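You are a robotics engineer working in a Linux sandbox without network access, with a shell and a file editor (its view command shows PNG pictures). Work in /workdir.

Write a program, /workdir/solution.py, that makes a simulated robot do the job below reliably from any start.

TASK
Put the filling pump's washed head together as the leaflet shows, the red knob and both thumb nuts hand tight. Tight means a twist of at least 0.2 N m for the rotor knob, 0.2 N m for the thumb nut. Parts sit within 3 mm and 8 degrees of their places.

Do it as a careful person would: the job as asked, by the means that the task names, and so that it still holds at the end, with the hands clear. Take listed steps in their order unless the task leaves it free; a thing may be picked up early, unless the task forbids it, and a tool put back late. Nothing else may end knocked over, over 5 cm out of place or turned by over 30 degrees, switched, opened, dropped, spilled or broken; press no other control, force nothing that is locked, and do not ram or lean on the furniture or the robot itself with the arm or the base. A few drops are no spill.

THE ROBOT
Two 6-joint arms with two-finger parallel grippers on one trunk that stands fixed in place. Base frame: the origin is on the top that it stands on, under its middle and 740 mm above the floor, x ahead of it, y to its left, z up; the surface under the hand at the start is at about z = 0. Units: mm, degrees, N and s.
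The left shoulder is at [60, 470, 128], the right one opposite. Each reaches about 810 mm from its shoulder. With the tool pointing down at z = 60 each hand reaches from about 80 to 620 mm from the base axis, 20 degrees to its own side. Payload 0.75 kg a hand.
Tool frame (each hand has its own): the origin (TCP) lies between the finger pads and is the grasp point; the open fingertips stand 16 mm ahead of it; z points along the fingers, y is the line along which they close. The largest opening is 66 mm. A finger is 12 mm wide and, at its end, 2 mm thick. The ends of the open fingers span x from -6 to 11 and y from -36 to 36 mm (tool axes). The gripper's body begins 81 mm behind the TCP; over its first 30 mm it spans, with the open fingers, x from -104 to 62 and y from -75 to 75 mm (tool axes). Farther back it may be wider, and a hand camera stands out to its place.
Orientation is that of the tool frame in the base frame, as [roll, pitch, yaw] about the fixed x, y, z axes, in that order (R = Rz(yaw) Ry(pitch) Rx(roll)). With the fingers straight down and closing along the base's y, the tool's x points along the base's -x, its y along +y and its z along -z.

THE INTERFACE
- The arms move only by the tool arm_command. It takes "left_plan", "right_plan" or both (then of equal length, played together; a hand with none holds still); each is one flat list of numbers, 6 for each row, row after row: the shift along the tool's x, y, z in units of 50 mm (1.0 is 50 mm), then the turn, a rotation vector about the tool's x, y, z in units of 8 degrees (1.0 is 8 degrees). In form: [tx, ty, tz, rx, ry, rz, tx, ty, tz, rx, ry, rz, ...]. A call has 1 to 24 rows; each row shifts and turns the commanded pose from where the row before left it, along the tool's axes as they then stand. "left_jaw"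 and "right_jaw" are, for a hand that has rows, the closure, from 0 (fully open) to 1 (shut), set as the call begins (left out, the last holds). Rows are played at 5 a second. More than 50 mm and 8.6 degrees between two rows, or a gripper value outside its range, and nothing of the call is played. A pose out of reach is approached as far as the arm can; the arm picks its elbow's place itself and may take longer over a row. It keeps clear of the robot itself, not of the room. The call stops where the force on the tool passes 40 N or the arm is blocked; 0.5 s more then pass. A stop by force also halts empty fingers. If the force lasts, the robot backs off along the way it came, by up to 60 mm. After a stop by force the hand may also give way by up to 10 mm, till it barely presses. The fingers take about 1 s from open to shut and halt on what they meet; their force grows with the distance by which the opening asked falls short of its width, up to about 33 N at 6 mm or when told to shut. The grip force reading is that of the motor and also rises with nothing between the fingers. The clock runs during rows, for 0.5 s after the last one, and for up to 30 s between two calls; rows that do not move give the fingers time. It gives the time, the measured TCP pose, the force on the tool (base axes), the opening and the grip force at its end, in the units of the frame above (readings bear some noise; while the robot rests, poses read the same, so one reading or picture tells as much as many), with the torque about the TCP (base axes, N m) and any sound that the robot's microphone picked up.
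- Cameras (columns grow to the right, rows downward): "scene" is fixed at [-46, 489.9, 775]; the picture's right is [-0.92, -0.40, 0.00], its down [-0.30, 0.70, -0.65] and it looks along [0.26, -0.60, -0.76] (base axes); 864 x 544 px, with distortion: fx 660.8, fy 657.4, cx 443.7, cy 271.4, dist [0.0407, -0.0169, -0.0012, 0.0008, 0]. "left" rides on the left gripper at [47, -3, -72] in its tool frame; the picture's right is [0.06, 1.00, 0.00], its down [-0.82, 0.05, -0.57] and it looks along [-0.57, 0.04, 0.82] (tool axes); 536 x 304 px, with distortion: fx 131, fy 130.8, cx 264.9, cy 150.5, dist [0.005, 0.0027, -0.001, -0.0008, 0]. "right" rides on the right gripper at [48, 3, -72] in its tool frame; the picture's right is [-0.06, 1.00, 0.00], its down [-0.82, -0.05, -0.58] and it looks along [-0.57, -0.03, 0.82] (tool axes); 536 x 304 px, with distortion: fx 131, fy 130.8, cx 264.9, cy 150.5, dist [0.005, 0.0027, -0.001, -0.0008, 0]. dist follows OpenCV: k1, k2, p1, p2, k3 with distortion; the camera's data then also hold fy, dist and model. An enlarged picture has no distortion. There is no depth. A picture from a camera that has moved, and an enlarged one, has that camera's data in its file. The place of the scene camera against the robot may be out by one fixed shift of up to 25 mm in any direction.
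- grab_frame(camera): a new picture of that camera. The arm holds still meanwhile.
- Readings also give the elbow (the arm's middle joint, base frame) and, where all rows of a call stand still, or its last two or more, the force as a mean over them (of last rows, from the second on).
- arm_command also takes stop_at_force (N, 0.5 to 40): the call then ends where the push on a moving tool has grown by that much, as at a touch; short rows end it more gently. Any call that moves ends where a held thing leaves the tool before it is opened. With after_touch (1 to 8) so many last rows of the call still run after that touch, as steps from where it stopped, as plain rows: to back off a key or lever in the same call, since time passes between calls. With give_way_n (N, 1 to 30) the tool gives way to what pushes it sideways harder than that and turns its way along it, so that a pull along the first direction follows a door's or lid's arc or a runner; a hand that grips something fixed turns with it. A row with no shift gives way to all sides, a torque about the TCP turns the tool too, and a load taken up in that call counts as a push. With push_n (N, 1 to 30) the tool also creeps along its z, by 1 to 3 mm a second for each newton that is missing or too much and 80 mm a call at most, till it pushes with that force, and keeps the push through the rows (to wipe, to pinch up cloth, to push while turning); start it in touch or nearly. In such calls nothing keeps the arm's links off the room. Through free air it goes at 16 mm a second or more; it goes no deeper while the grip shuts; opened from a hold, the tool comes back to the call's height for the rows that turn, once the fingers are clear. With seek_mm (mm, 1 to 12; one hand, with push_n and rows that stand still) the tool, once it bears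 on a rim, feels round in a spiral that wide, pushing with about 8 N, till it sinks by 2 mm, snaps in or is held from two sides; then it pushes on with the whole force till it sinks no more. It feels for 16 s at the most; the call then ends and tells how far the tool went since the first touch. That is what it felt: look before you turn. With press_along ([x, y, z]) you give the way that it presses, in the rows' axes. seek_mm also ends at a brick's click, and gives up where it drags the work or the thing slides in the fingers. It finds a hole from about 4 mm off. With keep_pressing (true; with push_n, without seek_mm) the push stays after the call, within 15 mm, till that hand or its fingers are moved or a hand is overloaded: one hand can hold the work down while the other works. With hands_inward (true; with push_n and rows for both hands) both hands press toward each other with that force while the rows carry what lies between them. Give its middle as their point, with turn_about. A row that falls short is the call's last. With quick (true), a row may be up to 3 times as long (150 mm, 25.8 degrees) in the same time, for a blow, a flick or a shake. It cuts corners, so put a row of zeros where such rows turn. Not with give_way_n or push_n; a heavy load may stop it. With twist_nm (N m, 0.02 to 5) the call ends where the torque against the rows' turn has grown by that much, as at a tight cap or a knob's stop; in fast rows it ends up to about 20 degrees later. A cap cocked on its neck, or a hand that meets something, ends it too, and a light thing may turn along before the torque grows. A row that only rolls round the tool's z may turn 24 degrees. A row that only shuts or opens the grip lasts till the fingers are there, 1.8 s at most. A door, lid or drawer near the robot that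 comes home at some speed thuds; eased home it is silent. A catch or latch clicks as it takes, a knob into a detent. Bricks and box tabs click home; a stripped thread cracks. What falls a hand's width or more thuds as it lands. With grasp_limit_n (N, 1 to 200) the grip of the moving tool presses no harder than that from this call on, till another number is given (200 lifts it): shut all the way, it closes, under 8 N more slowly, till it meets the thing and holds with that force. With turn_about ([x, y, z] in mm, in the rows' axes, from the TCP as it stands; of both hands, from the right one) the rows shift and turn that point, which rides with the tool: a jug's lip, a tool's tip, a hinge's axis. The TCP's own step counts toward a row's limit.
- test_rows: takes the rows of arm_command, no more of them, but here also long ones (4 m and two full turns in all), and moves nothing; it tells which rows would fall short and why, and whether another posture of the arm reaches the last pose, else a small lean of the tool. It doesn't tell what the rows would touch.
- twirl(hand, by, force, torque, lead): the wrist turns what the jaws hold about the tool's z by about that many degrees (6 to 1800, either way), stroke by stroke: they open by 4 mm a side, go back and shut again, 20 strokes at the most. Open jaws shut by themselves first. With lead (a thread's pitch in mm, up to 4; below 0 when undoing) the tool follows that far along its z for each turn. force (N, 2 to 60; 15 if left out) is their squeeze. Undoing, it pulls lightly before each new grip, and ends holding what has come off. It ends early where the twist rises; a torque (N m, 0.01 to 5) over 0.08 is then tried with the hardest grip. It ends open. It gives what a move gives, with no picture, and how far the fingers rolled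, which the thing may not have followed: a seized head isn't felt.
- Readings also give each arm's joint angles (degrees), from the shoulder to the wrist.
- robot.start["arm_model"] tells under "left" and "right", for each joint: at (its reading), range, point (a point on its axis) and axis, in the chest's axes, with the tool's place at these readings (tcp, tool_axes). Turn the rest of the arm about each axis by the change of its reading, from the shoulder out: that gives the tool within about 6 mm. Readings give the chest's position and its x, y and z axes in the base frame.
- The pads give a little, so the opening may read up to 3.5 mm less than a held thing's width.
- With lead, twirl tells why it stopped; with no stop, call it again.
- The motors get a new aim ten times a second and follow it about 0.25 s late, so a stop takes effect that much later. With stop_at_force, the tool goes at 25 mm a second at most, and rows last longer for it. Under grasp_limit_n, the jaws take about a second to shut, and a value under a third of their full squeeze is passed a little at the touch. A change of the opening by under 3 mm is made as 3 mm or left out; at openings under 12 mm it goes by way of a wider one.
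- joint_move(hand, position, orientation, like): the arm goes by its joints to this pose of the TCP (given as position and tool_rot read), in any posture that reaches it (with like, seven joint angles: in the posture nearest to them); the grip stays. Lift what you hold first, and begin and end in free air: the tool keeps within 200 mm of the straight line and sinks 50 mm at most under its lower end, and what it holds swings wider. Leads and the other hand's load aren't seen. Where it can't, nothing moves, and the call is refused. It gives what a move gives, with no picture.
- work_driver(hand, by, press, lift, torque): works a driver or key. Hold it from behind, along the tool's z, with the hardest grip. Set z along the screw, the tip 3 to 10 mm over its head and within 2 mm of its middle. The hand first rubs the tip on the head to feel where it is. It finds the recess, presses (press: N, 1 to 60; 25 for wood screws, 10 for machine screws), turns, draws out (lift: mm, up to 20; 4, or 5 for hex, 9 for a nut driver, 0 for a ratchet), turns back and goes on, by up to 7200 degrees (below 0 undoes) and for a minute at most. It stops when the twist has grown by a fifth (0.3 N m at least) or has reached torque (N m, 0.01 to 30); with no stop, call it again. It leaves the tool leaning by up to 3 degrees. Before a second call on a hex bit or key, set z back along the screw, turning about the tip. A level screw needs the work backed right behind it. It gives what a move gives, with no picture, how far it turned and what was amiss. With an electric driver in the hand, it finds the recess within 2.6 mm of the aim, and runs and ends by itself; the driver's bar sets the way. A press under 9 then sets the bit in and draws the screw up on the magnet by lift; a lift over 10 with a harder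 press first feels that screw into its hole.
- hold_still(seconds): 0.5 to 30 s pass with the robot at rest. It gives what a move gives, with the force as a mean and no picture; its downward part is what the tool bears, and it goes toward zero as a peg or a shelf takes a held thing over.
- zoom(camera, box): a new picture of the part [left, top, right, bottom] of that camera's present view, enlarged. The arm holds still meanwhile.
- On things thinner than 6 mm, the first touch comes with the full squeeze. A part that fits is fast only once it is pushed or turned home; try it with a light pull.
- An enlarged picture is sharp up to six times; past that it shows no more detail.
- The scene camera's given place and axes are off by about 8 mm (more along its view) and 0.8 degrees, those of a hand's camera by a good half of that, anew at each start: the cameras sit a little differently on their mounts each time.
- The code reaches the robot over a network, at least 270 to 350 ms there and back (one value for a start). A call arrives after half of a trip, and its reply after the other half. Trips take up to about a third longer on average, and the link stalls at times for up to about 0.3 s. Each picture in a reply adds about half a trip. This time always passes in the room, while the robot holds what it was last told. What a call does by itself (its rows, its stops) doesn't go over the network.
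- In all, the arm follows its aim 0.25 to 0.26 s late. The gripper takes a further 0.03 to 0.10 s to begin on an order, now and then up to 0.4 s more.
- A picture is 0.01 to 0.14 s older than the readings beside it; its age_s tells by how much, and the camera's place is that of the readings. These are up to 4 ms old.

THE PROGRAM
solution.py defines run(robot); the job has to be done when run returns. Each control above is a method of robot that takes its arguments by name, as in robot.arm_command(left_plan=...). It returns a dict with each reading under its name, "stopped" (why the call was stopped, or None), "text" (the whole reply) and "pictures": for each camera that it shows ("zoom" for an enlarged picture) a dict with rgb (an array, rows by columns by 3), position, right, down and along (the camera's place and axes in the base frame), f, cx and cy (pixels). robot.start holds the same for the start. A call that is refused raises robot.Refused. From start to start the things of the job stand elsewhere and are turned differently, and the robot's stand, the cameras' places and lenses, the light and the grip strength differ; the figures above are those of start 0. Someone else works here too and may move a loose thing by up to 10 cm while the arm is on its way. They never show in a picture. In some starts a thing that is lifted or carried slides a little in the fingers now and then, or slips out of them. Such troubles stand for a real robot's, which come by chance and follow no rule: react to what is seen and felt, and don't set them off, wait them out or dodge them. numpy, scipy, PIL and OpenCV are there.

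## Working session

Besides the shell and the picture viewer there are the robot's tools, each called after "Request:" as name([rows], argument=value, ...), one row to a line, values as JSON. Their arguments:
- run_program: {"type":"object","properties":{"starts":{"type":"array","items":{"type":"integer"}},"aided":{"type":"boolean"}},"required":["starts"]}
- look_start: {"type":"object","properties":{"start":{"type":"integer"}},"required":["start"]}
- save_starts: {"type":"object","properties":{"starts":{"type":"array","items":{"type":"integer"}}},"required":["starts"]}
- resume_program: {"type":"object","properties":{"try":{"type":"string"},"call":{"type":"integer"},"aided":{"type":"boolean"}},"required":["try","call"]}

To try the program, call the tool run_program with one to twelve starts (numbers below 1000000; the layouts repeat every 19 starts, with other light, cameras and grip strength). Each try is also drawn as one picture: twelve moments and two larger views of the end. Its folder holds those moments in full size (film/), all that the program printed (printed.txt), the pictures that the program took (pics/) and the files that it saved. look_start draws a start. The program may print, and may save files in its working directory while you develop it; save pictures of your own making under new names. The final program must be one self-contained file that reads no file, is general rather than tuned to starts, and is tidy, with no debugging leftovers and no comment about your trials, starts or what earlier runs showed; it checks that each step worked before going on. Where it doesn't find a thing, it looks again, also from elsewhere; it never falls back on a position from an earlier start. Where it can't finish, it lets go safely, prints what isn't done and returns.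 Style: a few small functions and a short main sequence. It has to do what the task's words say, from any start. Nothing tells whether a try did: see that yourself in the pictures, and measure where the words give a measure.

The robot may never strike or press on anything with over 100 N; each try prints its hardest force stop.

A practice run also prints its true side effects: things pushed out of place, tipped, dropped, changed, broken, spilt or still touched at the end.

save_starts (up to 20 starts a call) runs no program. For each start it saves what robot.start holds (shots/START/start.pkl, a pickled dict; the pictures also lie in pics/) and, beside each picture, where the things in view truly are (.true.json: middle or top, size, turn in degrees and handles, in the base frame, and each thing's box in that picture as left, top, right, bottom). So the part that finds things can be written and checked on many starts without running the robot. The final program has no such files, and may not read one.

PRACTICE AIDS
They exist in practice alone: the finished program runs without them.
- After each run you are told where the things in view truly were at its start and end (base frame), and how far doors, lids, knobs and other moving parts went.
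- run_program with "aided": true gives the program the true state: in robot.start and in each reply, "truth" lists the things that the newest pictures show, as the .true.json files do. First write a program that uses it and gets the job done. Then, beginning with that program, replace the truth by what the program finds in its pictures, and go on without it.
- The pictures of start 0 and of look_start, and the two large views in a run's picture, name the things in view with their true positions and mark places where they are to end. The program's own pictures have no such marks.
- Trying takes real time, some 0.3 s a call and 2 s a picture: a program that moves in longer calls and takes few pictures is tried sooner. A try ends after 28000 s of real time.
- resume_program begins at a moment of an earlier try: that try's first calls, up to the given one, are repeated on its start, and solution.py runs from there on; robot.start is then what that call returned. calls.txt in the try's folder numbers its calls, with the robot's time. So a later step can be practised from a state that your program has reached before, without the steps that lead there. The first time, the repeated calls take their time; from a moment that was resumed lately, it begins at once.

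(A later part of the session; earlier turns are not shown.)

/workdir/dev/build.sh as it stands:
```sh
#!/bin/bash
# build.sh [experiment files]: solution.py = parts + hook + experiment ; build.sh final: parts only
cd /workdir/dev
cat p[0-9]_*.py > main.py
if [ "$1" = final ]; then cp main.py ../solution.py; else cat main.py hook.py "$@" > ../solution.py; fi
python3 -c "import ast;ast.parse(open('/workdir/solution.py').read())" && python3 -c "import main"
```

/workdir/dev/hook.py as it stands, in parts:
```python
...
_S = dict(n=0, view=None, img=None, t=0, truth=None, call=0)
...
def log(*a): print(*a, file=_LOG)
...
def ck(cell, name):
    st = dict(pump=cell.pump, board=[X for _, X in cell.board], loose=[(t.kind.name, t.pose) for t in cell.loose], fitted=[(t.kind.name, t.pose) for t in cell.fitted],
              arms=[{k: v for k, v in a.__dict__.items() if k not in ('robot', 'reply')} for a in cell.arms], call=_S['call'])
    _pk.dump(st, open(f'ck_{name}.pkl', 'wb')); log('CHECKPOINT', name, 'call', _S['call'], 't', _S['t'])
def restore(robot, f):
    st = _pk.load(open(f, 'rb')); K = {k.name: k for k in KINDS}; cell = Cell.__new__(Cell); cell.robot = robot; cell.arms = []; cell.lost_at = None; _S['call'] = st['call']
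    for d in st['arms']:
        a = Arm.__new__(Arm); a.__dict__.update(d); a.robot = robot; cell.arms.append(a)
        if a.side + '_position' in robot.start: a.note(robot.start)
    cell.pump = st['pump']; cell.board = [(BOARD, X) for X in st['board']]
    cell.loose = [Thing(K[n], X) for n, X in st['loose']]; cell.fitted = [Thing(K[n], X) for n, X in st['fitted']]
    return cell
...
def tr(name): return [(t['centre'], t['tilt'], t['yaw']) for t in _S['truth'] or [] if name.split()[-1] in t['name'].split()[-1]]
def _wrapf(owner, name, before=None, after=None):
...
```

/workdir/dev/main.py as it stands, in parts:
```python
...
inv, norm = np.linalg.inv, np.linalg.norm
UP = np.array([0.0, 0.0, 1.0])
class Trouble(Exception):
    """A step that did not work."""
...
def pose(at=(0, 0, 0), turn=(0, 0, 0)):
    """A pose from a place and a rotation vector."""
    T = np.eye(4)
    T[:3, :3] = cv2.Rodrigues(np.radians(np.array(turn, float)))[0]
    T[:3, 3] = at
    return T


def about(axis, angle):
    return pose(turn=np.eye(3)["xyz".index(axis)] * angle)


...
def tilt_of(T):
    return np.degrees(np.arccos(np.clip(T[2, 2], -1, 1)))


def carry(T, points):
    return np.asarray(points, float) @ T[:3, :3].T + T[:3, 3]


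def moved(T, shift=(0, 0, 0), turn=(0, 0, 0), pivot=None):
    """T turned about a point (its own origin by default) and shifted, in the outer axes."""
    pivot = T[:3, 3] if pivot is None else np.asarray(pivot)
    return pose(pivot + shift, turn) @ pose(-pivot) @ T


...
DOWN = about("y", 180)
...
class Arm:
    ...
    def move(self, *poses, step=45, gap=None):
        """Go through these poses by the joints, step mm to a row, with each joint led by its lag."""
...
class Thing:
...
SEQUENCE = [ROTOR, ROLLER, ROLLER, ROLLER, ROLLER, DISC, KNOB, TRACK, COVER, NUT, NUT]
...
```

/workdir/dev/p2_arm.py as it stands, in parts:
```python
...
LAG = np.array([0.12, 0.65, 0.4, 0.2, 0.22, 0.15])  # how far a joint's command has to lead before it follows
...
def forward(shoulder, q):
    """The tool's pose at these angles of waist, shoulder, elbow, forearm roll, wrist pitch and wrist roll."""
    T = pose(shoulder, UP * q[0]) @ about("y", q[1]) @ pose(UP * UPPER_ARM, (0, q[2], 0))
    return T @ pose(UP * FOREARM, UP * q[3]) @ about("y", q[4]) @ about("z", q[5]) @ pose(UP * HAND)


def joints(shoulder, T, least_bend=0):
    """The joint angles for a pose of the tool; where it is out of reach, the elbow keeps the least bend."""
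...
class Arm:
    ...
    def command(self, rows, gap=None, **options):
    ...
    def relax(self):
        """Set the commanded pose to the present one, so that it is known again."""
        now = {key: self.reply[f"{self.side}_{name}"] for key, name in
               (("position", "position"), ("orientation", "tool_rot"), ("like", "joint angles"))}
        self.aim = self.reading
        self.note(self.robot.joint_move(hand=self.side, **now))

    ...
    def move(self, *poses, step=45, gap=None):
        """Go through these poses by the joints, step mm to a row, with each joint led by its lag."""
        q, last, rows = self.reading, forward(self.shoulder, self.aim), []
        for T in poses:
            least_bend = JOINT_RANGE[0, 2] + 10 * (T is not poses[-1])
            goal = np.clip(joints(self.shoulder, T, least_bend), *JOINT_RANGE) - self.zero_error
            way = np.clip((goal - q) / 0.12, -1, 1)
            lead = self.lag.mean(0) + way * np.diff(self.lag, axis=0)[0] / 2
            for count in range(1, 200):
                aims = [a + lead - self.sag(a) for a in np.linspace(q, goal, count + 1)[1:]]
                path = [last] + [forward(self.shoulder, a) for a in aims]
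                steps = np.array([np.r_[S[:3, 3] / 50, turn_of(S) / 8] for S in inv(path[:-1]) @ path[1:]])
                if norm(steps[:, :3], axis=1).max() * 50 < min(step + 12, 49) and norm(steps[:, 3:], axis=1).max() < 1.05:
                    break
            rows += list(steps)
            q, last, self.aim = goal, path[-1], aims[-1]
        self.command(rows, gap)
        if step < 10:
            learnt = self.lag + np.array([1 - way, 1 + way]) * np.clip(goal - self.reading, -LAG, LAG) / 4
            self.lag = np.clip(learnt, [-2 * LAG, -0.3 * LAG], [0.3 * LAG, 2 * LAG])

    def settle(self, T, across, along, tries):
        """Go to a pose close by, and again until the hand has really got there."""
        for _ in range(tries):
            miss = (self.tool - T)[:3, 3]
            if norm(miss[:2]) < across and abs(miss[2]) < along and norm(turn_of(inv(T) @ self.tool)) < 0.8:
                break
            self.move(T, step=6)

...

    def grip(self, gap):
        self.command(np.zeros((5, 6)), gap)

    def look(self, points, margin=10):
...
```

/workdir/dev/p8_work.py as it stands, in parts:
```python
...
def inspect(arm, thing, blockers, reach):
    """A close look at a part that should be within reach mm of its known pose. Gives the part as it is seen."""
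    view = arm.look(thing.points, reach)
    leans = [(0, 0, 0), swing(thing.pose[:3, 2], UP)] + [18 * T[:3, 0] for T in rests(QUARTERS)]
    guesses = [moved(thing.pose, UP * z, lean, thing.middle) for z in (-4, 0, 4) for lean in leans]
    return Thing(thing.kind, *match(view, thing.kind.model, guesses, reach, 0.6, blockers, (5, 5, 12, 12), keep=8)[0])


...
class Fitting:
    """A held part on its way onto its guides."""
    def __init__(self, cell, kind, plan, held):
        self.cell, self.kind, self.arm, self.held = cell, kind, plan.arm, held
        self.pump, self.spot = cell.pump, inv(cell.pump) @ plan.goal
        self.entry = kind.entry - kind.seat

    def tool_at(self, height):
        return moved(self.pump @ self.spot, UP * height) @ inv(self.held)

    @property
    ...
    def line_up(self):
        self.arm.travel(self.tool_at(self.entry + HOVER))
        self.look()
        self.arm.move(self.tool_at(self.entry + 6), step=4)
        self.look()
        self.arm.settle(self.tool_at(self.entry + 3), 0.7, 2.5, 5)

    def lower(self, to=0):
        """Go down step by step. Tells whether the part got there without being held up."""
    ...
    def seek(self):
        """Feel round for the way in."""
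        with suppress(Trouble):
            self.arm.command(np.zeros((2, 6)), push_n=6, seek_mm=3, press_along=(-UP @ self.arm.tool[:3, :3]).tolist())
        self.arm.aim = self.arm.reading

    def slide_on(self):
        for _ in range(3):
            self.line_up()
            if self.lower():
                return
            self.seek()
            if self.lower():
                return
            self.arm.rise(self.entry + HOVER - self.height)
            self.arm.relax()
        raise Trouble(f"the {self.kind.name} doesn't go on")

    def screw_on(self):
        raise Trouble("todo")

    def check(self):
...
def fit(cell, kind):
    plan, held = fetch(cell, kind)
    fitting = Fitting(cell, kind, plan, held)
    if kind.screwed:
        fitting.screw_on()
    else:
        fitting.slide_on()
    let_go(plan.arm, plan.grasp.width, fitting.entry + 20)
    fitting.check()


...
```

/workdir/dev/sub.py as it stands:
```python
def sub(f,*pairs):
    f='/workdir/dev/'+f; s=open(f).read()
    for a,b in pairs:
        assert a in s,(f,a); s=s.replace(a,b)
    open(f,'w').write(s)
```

Request:
resume_program(try="013_start0", call=298, aided=true)

```text
start 0: the program ran to its end; ended at 798 s after 77 calls; force stops 0; side effects: none; picture: runs/018_start0/film.png
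truly, at the start (base frame, mm): filling pump middle [224.0, -56.0, 62.0], turned -94.0 degrees; pump rotor middle [340.0, 197.0, 24.0], turned 84.0 degrees; pump roller middle [100.0, 205.0, 8.0], turned 92.0 degrees; pump roller middle [211.0, 192.0, 16.0], turned -113.0 degrees; pump roller middle [102.0, 125.0, 8.0], turned 98.0 degrees; pump roller middle [135.0, 90.0, 16.0], turned -170.0 degrees; rotor disc middle [332.0, 88.0, 10.0], turned 81.0 degrees; tube track middle [305.0, -282.0, 29.0], turned 176.0 degrees; pump cover middle [118.0, -265.0, 18.0], turned 144.0 degrees; rotor knob middle [211.0, 123.0, 16.0], turned -180.0 degrees; thumb nut middle [208.0, 269.0, 8.0], turned 119.0 degrees; thumb nut middle [265.0, 132.0, 13.0], turned 81.0 degrees; rotor parts board middle [225.0, 165.0, 8.0], turned -90.0 degrees; filling pump leaflet middle [521.0, -120.0, 133.0], turned -92.0 degrees; teal t-shirt middle [493.0, 378.0, 44.0], its own corners (two of the hem, then the upper outer ends) [[587.0, 386.0, 4.0], [482.0, 359.0, 2.0], [573.0, 507.0, 12.0], [562.0, 318.0, 1.0]], the middle of its top edge [383.0, 410.0, 5.0], 12% lying open; track parts board middle [235.0, -265.0, 3.0], turned -90.0 degrees
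truly, at the end (base frame, mm):
```

```bash
cd /workdir; sed -n '/lined/,$p' runs/018_start0/log.txt | grep -v "miss\| v[0-9]" | cut -c1-300
```

```text
    lined [-0.4  0.3 13.2] turn [ 0.  -0.2 -0. ]
  #314 618.9  L=24 | [227.0, -55.1, 134.1] F [1.2, -4.0, 3.0] M [0.12, 0.07, 0.0] g 23.4 32.2  
  #315 624.5  L=24 | [226.4, -54.8, 134.0] F [-4.3, 14.5, -3.7] M [-0.34, -0.04, -0.01] g 23.1 32.9  
  #316 630.3  L=24 | [226.4, -54.8, 134.0] F [-3.1, 9.6, -3.0] M [-0.3, -0.04, -0.04] g 23.1 33.2  
  #317 636.0  L=24 | [226.4, -54.8, 133.9] F [-2.0, 6.7, -2.8] M [-0.22, -0.01, 0.01] g 23.1 32.8  
  #318 641.8  L=24 | [226.4, -54.8, 133.7] F [-1.7, 4.8, -0.8] M [-0.2, -0.04, -0.01] g 23.1 33.0  
  #319 647.5  L=24 | [226.4, -54.8, 133.6] F [-1.7, 3.9, -0.6] M [-0.06, -0.01, -0.02] g 23.1 33.3  
  #320 653.2  L=24 | [226.7, -55.0, 133.5] F [-0.5, 2.6, -0.3] M [-0.06, -0.03, 0.02] g 23.1 33.1  
  #321 658.9  L=24 | [226.7, -55.0, 133.3] F [-1.0, 2.2, 0.0] M [-0.03, -0.04, 0.01] g 23.1 33.5  
  #322 661.2  L=7 | [226.7, -55.0, 133.3] F [-1.2, 1.3, -0.9] M [-0.03, 0.01, -0.02] g 23.1 32.8  
  #323 662.3  L=1 | [226.4, -55.1, 132.1] F [8.5, -28.1, 4.0] M [0.45, -0.03, 0.06] g 23.1 33.8  
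  #324 663.5  L=1 | [226.4, -55.0, 132.1] F [7.1, -23.8, 5.8] M [0.53, 0.01, 0.05] g 23.1 33.2  
  #325 664.6  L=1 | [226.4, -54.9, 132.0] F [6.0, -17.8, 9.4] M [0.41, 0.2, 0.03] g 23.1 32.9  
    lowered False [ 0.  -0.2  6.6] turn [-0.  -0.9 -0.1]
lowered truth [([224.0, -56.0, 123.0], 0, 124.0)] [-73.   55.9  27.9   1.8  96.6 141.9] in hand [ 0.8  0.1 10.3] 1.0 h 6.7
  #327 666.4 joint hand=left position=[226.4, -54.9, 132.0] orientation=[-178.4, -0.7, -34.7] like=[73.0, 44.9, 0.0, 38.8, -1.7, 96.7, -141.9] | [226.4, -54.9, 132.1] F [-0.9, 3.0, 6.9] M [-0.04, 0.09, 0.01] g 23.1 33.2  
  #328 668.9  L=5 L_jaw=0.45 | [226.4, -55.0, 131.6] F [3.4, -11.8, 2.8] M [0.27, 0.19, 0.0] g 36.0 0.0  
open truth [([224.0, -56.0, 123.0], 0, 124.0)] [-73.   55.9  28.1   1.8  96.4 141.9] in hand [0.8 0.3 9.7] 1.1 h 6.7
CHECKPOINT k call 329 t 668.9
  #330 675.3  L=24 | [226.6, -55.2, 134.6] F [-5.3, 18.3, -4.7] M [-0.34, -0.01, -0.04] g 36.0 0.0  
  #331 678.0  L=9 | [226.6, -55.0, 133.0] F [-4.1, 11.3, -3.2] M [-0.2, 0.08, 0.0] g 36.0 0.0  
back truth [([224.0, -56.0, 123.0], 0, 124.0)] [ -72.8   56.4   26.8    1.3   97.4 -119.1] in hand [ 0.6 -0.1 11.4] 0.9 h 6.9
  #333 681.6  L=6 grasp_limit_n=10 L_jaw=1.0 | [226.8, -55.1, 132.9] F [3.8, -13.4, 6.9] M [0.41, -0.03, 0.03] g 24.6 8.8  
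shut truth [([224.0, -56.0, 123.0], 0, 124.0)] [ -72.8   56.4   26.9    1.2   97.3 -119.6] in hand [ 0.6  0.1 11.3] 0.7 h 6.8
  #335 683.7  L=3 | [226.7, -55.2, 132.6] F [5.5, -17.6, 9.6] M [0.31, 0.09, 0.04] g 24.6 8.4  
turned truth [([224.0, -56.0, 123.0], 0, 64.0)] [-72.8  56.3  27.    1.2  97.1 -60. ] in hand [ 0.5  0.2 11.4] 1.5 h 6.4
  #337 685.9  L=3 | [226.6, -55.2, 132.5] F [-1.8, 2.6, -0.5] M [-0.27, -0.04, 0.04] g 24.6 8.0  
turned truth [([224.0, -56.0, 122.0], 0, 4.0)] [-72.8  56.3  27.2   1.1  97.1   0.1] in hand [ 0.5  0.2 11.2] 1.7 h 6.5
  #339 688.1  L=3 | [226.6, -55.2, 132.3] F [0.7, -2.1, 2.2] M [0.24, 0.22, 0.04] g 24.3 9.6  
turned truth [([224.0, -56.0, 122.0], 0, -57.0)] [-72.8  56.5  26.8   1.2  97.6  60.1] in hand [ 0.3  0.2 11.5] 3.4 h 5.8
  #341 690.2  L=3 | [226.7, -55.2, 132.1] F [-0.4, -1.0, 1.2] M [0.16, 0.14, -0.02] g 24.3 9.7  
turned truth [([224.0, -56.0, 122.0], 0, -118.0)] [-72.8  56.6  26.7   1.3  97.6 120.1] in hand [ 0.3  0.2 11.4] 1.8 h 5.7
  #343 693.4  L=5 L_jaw=0.45 | [226.8, -54.8, 131.5] F [5.1, -12.7, 3.8] M [0.28, 0.17, -0.05] g 36.3 0.0  
open truth [([224.0, -56.0, 122.0], 0, -118.0)] [-72.9  56.5  26.9   1.4  97.5 120.1] in hand [ 0.3  0.5 10.6] 1.9 h 5.8
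  #345 695.2  L=1 | [227.3, -56.5, 138.8] F [-5.6, 19.5, -4.5] M [-0.25, 0.05, 0.02] g 36.3 0.0  
  #346 696.3  L=1 | [227.4, -56.6, 139.0] F [-5.6, 16.1, -4.6] M [-0.28, 0.02, 0.02] g 36.3 0.1  
  #347 697.4  L=1 | [228.8, -56.7, 142.4] F [-2.1, 6.8, -1.1] M [0.01, 0.08, 0.03] g 36.3 0.0  
  #348 698.6  L=1 | [230.1, -58.8, 144.1] F [-5.4, 19.8, -5.6] M [-0.3, 0.03, -0.06] g 36.3 0.0  
  #349 699.9  L=1 | [228.9, -58.0, 140.5] F [4.8, -13.1, 4.2] M [0.28, 0.22, -0.04] g 36.3 0.3  
back truth [([224.0, -56.0, 122.0], 0, -118.0)] [-73.1  60.   19.2   2.4 102.6 120.6] in hand [-2.4 -1.3 16.5] 2.0 h 5.9
  #351 702.9  L=6 grasp_limit_n=30 L_jaw=1.0 | [230.9, -56.6, 135.7] F [6.6, -18.6, 5.7] M [0.25, 0.2, -0.04] g 23.1 33.1  
shut truth [([224.0, -56.0, 122.0], 0, -126.0)] [-72.9  59.8  20.    2.6 102.1 120.6] in hand [-4.4  0.1 15. ] 2.0 h 5.5
  #353 705.0  L=3 | [228.2, -59.6, 135.6] F [-1.7, 5.8, -2.9] M [-0.19, -0.2, 0.12] g 23.1 33.0  left hand out of reach, approached as far as the arm can: row 3 (row 3: joint 6 at its end (1 is at the shoulder); short by 3.0 mm and 5.0 degrees)
  #354 706.2 joint hand=left position=[228.2, -59.6, 135.6] orientation=[-177.5, 0.8, -67.6] like=[73.2, 48.4, 0.0, 31.4, -2.4, 101.1, -174.9] | [228.3, -59.5, 135.6] F [0.6, -3.2, 9.7] M [0.01, 0.03, 0.02] g 23.1 33.4  
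  TROUBLE the left arm fell short
turned truth [([224.0, -56.0, 122.0], 0, 180.0)] [-73.2  59.6  20.3   2.5 101.2 174.9] in hand [-4.1  0.1 14.9] 3.4 h 5.8
  #356 707.9  L=3 | [228.3, -59.5, 135.6] F [-0.6, 4.5, 7.9] M [-0.2, 0.04, 0.02] g 23.1 32.7  left hand out of reach, approached as far as the arm can: row 1 (row 1: joint 6 at its end (1 is at the shoulder); short by 1.0 mm and 19.0 degrees)
  #357 709.0 joint hand=left position=[228.3, -59.5, 135.6] orientation=[-177.6, 0.9, -67.7] like=[73.2, 48.6, 0.0, 31.2, -2.4, 101.3, -175.0] | [228.3, -59.5, 135.6] F [-0.8, 3.7, 6.4] M [-0.17, -0.01, 0.0] g 23.1 33.3  
  TROUBLE the left arm fell short
turned truth [([224.0, -56.0, 122.0], 0, 180.0)] [-73.2  59.6  20.3   2.5 101.2 174.9] in hand [-4.2  0.1 14.9] 3.4 h 5.7
  #359 710.7  L=3 | [228.2, -59.5, 135.5] F [4.9, -15.3, 14.9] M [0.34, 0.2, 0.06] g 23.1 32.9  left hand out of reach, approached as far as the arm can: row 1 (row 1: joint 6 at its end (1 is at the shoulder); short by 1.0 mm and 20.0 degrees)
  #360 711.8 joint hand=left position=[228.2, -59.5, 135.5] orientation=[-177.6, 0.8, -67.7] like=[73.2, 48.4, 0.0, 31.6, -2.4, 101.0, -175.0] | [228.3, -59.5, 135.6] F [0.2, 0.8, 8.1] M [0.04, 0.03, 0.0] g 23.1 33.0  
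  TROUBLE the left arm fell short
turned truth [([224.0, -56.0, 122.0], 0, 180.0)] [-73.2  59.3  20.8   2.5 100.8 175. ] in hand [-4.2  0.2 14.9] 3.4 h 5.7
  #362 713.5  L=3 | [228.3, -59.5, 135.5] F [5.2, -16.6, 15.3] M [0.3, 0.21, 0.03] g 23.1 32.9  left hand out of reach, approached as far as the arm can: row 1 (row 1: joint 6 at its end (1 is at the shoulder); short by 2.0 mm and 19.0 degrees)
  #363 714.6 joint hand=left position=[228.3, -59.5, 135.5] orientation=[-177.6, 0.7, -67.9] like=[73.2, 48.2, 0.0, 32.0, -2.4, 100.7, -175.1] | [228.3, -59.5, 135.5] F [0.1, 2.1, 7.7] M [0.05, 0.05, -0.02] g 23.1 32.7  
  TROUBLE the left arm fell short
turned truth [([224.0, -56.0, 122.0], 0, 180.0)] [-73.2  59.1  21.3   2.5 100.5 175.2] in hand [-4.2  0.2 14.9] 3.3 h 5.5
  #365 717.8  L=5 L_jaw=0.45 | [228.2, -59.5, 135.0] F [2.8, -11.1, 3.6] M [0.26, 0.22, 0.05] g 36.0 0.1  
open truth [([224.0, -56.0, 122.0], 0, -180.0)] [-73.2  59.3  21.    2.5 100.6 175.2] in hand [-4.1  0.1 14.3] 1.5 h 5.6
  #367 724.3  L=24 | [226.9, -55.8, 132.7] F [-0.1, 0.9, -4.1] M [-0.26, -0.16, -0.04] g 36.0 0.1  
  #368 726.6  L=7 | [226.6, -56.0, 133.2] F [7.0, -23.9, 4.4] M [0.34, -0.02, 0.03] g 36.0 0.0  
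  #369 727.7  L=1 | [226.9, -55.5, 132.5] F [8.0, -25.8, 3.9] M [0.28, 0.15, 0.04] g 36.0 0.1  
back truth [([224.0, -56.0, 122.0], 0, -180.0)] [-72.9  56.6  26.6   1.5  97.4 -59.4] in hand [ 0.9  0.2 11.9] 1.5 h 5.3
  #371 779.5 twirl hand=left by=360 force=15 torque=0.3 lead=1.25 | [223.6, -55.2, 147.4] F [-3.1, 11.3, -5.8] M [-0.34, 0.02, 0.0] g 66.0 0.0 STOP stopped: the force on the tool changed by as much as was asked; the commanded pose is now the measured one / fingers rolled: 211.0 / strokes: 3
twirled truth [([224.0, -56.0, 122.0], 0, -180.0)] [-73.5  57.2  22.6   2.2 101.  175.1] in hand [ 1.6 -2.4 27.7] 1.2 h 4.8
  #373 786.1  L=24 | [222.1, -50.2, 163.9] F [6.7, -24.7, 5.6] M [0.34, -0.06, 0.04] g 66.0 0.1  
  #374 791.8  L=24 | [220.2, -48.0, 167.7] F [5.7, -23.3, 5.2] M [0.33, -0.05, 0.03] g 66.0 0.1  
  #375 797.4  L=24 | [219.1, -45.8, 197.3] F [-5.6, 17.7, -6.9] M [-0.19, 0.04, -0.1] g 66.0 0.0  
real 385 cpu 5
```

```bash
cd /workdir
sed -n '/#343/,/#351/p' runs/018_start0/log.txt | cut -c1-260;  sed -n '/#312/,/#315/p' runs/018_start0/log.txt | cut -c1-260
```

```text
  #343 693.4  L=5 L_jaw=0.45 | [226.8, -54.8, 131.5] F [5.1, -12.7, 3.8] M [0.28, 0.17, -0.05] g 36.3 0.0  
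    v13 KNOB 0.64 at [223.5 -57.5 122.7] tilt 1.7 yaw -63.9
open truth [([224.0, -56.0, 122.0], 0, -118.0)] [-72.9  56.5  26.9   1.4  97.5 120.1] in hand [ 0.3  0.5 10.6] 1.9 h 5.8
  #345 695.2  L=1 | [227.3, -56.5, 138.8] F [-5.6, 19.5, -4.5] M [-0.25, 0.05, 0.02] g 36.3 0.0  
  #346 696.3  L=1 | [227.4, -56.6, 139.0] F [-5.6, 16.1, -4.6] M [-0.28, 0.02, 0.02] g 36.3 0.1  
       miss [  0.1    1.64  -4.43  -0.19   3.   239.83] lead [  -0.25   -2.41    5.23    0.39   -3.44 -239.96] lag [-0.24 -1.11 -0.4  -0.23 -0.44] [0.18 0.38 0.8  0.29 0.22] xyz [ 0.8 -1.7  7.1]
  #347 697.4  L=1 | [228.8, -56.7, 142.4] F [-2.1, 6.8, -1.1] M [0.01, 0.08, 0.03] g 36.3 0.0  
       miss [  0.09   3.5   -8.58   0.23   5.99 239.87] lead [  -0.29   -4.59    9.38    0.06   -6.43 -240.08] lag [-0.24 -1.3  -0.4  -0.23 -0.44] [0.18 0.38 0.8  0.19 0.22] xyz [ 2.3 -1.7 10.4]
  #348 698.6  L=1 | [230.1, -58.8, 144.1] F [-5.4, 19.8, -5.6] M [-0.3, 0.03, -0.06] g 36.3 0.0  
       miss [ -0.03   4.03  -9.93   0.76   6.27 240.07] lead [  -0.16   -5.31   10.73   -0.98   -6.71 -240.36] lag [-0.23 -1.3  -0.4  -0.33 -0.44] [0.18 0.38 0.8  0.19 0.22] xyz [ 3.6 -3.8 12.1]
  #349 699.9  L=1 | [228.9, -58.0, 140.5] F [4.8, -13.1, 4.2] M [0.28, 0.22, -0.04] g 36.3 0.3  
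       miss [ -0.13   3.83  -8.84   0.78   5.83 239.95] lead [   0.15   -5.11    9.64   -1.11   -6.27 -240.25] lag [-0.2  -1.3  -0.4  -0.4  -0.44] [0.22 0.38 0.8  0.19 0.22] xyz [ 2.4 -3.   8.5]
    v14 KNOB 0.68 at [223.4 -57.5 122.8] tilt 1.5 yaw -63.9
back truth [([224.0, -56.0, 122.0], 0, -118.0)] [-73.1  60.   19.2   2.4 102.6 120.6] in hand [-2.4 -1.3 16.5] 2.0 h 5.9
  #351 702.9  L=6 grasp_limit_n=30 L_jaw=1.0 | [230.9, -56.6, 135.7] F [6.6, -18.6, 5.7] M [0.25, 0.2, -0.04] g 23.1 33.1  
  #312 610.1  L=1 | [226.5, -55.4, 138.3] F [7.1, -26.8, 4.5] M [0.33, -0.02, 0.0] g 23.4 32.9  
       miss [-0.09  0.34 -0.09  0.08  0.19 -0.16] lead [ 0.17 -1.29  0.74 -0.21 -0.48 -0.01] lag [-0.23 -1.13 -0.4  -0.17 -0.39] [0.14 0.42 0.7  0.24 0.22] xyz [-0.7  0.1 -2.8]
    v4 KNOB 0.63 at [222.8 -56.7 130. ] tilt 0.5 yaw -64.0
    v4 Group 0.49 at [223.1 -57.2  93.9] tilt 0.4 yaw -94.0
    held [-0.4 -0.2 21.3] 0.8 pump [-0.1  1.   0.6] [0.4 0.1 0.3]
    lined [-0.4  0.3 13.2] turn [ 0.  -0.2 -0. ]
  #314 618.9  L=24 | [227.0, -55.1, 134.1] F [1.2, -4.0, 3.0] M [0.12, 0.07, 0.0] g 23.4 32.2  
  #315 624.5  L=24 | [226.4, -54.8, 134.0] F [-4.3, 14.5, -3.7] M [-0.34, -0.04, -0.01] g 23.1 32.9  
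```

```bash
cd /workdir/dev; python3 - <<'E'
from sub import sub
sub('p2_arm.py',('''            for count in range(1, 200):
''','''            for count in range(int(norm((T - forward(self.shoulder, q + self.zero_error))[:3, 3]) / (step + 8)) + 1, 200):
'''),("if norm(steps[:, :3], axis=1).max() * 50 < min(step + 12, 49) and norm(steps[:, 3:], axis=1).max() < 1.05:",
"if norm(steps[:, :3], axis=1).max() < 0.98 and norm(steps[:, 3:], axis=1).max() < 1.05:"),
('''    def grip(self, gap):
        self.command(np.zeros((5, 6)), gap)
''','''    def grip(self, gap, force=200):
        self.command(np.zeros((5, 6)), gap, grasp_limit_n=force)

    def roll(self, to, step=22, **options):
        """Turn the wrist alone to that angle. Tells whether it got there without being stopped."""
        angle = to - self.aim[5]
        count, self.aim = int(abs(angle) / step) + 1, np.r_[self.aim[:5], to]
        with suppress(Trouble):
            self.command([[0, 0, 0, 0, 0, angle / count / 8]] * count, **options)
        return not self.reply["stopped"]
'''))
sub('p8_work.py',('''        self.entry = kind.entry - kind.seat

''','''        self.entry = kind.entry - kind.seat
        if kind.screwed:
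            self.spot = self.spot @ about("z", joints(self.arm.shoulder, self.tool_at(0))[5] + 140)

'''),('''    def slide_on(self):
        for _ in range(3):
            self.line_up()
            if self.lower():
                return
            self.seek()
            if self.lower():
                return
''','''    def slide_on(self):
        depth = self.entry - 3.5 if self.kind.screwed else 0
        for _ in range(3):
            self.line_up()
            if self.lower(depth):
                return
            self.seek()
            if self.lower(depth):
                return
'''),('''    def screw_on(self):
        raise Trouble("todo")
''','''    def regrip(self, angle, force):
        """Let go of the part on its thread, turn the wrist to that angle, and grip it by its middle again."""
        arm, kind = self.arm, self.kind
        arm.grip(kind.width + 9)
        arm.roll(angle)
        seen = inspect(arm, Thing(kind, moved(self.pump @ self.spot, UP * self.left)), [], 6)
        if seen.score < 0.4 or tilt_of(seen.pose) > 12:
            raise Trouble(f"the {kind.name} isn't on its thread")
        self.left = (seen.pose - self.pump @ self.spot)[2, 3]
        T = pose(carry(seen.pose, kind.hold) + UP * (16 - kind.depth)) @ DOWN
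        arm.settle(T @ about("z", angle - joints(arm.shoulder, T)[5]), 1.3, 2, 3)
        arm.grip(0, force)

    def screw_on(self):
        """Run the part down with a light grip, stroke by stroke, then tighten it with a firm one."""
        self.left = self.height
        self.arm.relax()
        self.arm.grip(0, 10)
        for _ in range(14):
            if not self.arm.roll(160, twist_nm=0.1) and self.left < 3:
                break
            self.regrip(-160, 10)
'''),('''    if kind.screwed:
        fitting.screw_on()
    else:
        fitting.slide_on()
''','''    fitting.slide_on()
    if kind.screwed:
        fitting.screw_on()
'''))
E
cat >> hook.py <<'E'
_wrapf(Fitting, 'regrip', None, lambda r, f, *a: log('  regrip left', round(f.left, 1), tr(f.kind.name), f.arm.reading))
E
cat > e8.py <<'E'
_screw = Fitting.screw_on
def screw_on(f):
    _screw(f); arm = f.arm
    f.regrip(-60, 200); a = arm.aim[5]
    for i in range(24):
        arm.roll(arm.aim[5] + 5)
        if i % 3 == 2: inspect(arm, Thing(f.kind, f.pump @ f.spot), [], 6); log('T', tr(f.kind.name), tr('rotor'), arm.reading[5])
        if arm.reply[arm.side + '_torque'][2] > 0.45: break
    inspect(arm, Thing(f.kind, f.pump @ f.spot), [], 6); log('T', tr(f.kind.name), arm.reading[5], [t for t in _S['truth'] if f.kind.name.split()[-1] in t['name']])
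Fitting.screw_on = screw_on
def experiment(robot):
    cell = restore(robot, '/workdir/runs/013_start0/ck_6.pkl')
    for a in cell.arms: a.lag = np.array([-LAG, LAG])
    for kind in SEQUENCE[6:9]: fit(cell, kind)
    ck(cell, 9)
E
./build.sh e8.py
```

```text
(no output)
```

Request:
resume_program(try="013_start0", call=298, aided=true)

```text
start 0: the program ran to its end; ended at 839 s after 138 calls; force stops 0; side effects: none; picture: runs/019_start0/film.png
truly, at the start (base frame, mm): filling pump middle [224.0, -56.0, 62.0], turned -94.0 degrees; pump rotor middle [340.0, 197.0, 24.0], turned 84.0 degrees; pump roller middle [100.0, 205.0, 8.0], turned 92.0 degrees; pump roller middle [211.0, 192.0, 16.0], turned -113.0 degrees; pump roller middle [102.0, 125.0, 8.0], turned 98.0 degrees; pump roller middle [135.0, 90.0, 16.0], turned -170.0 degrees; rotor disc middle [332.0, 88.0, 10.0], turned 81.0 degrees; tube track middle [305.0, -282.0, 29.0], turned 176.0 degrees; pump cover middle [118.0, -265.0, 18.0], turned 144.0 degrees; rotor knob middle [211.0, 123.0, 16.0], turned -180.0 degrees; thumb nut middle [208.0, 269.0, 8.0], turned 119.0 degrees; thumb nut middle [265.0, 132.0, 13.0], turned 81.0 degrees; rotor parts board middle [225.0, 165.0, 8.0], turned -90.0 degrees; filling pump leaflet middle [521.0, -120.0, 133.0], turned -92.0 degrees; teal t-shirt middle [493.0, 378.0, 44.0], its own corners (two of the hem, then the upper outer ends) [[587.0, 386.0, 4.0], [482.0, 359.0, 2.0], [573.0, 507.0, 12.0], [562.0, 318.0, 1.0]], the middle of its top edge [383.0, 410.0, 5.0], 12% lying open; track parts board middle [235.0, -265.0, 3.0], turned -90.0 degrees
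truly, at the end (base frame, mm): filling pump middle [224.0, -56.0, 62.0], turned -94.0 degrees; pump rotor middle [224.0, -56.0, 84.0], turned -94.0 degrees; pump roller middle [206.0, -55.0, 86.0], turned -93.0 degrees; pump roller middle [172.0, 3.0, 72.0], turned -57.0 degrees; rotor disc middle [224.0, -55.0, 101.0], turned -5.0 degrees; tube track middle [253.0, -58.0, 85.0], turned -94.0 degrees; pump cover middle [229.0, -56.0, 121.0], turned -94.0 degrees; rotor knob middle [224.0, -56.0, 116.0], turned 68.0 degrees; thumb nut middle [208.0, 269.0, 8.0], turned 117.0 degrees; thumb nut middle [265.0, 132.0, 13.0], turned 81.0 degrees; teal t-shirt middle [493.0, 378.0, 44.0], its own corners (two of the hem, then the upper outer ends) [[587.0, 386.0, 4.0], [482.0, 359.0, 2.0], [573.0, 507.0, 12.0], [562.0, 318.0, 1.0]], the middle of its top edge [383.0, 410.0, 5.0], 12% lying open; track parts board middle [235.0, -265.0, 3.0], turned -90.0 degrees; rotor parts board middle [225.0, 165.0, 8.0], turned -90.0 degrees; filling pump leaflet middle [521.0, -120.0, 133.0], turned -92.0 degrees
```

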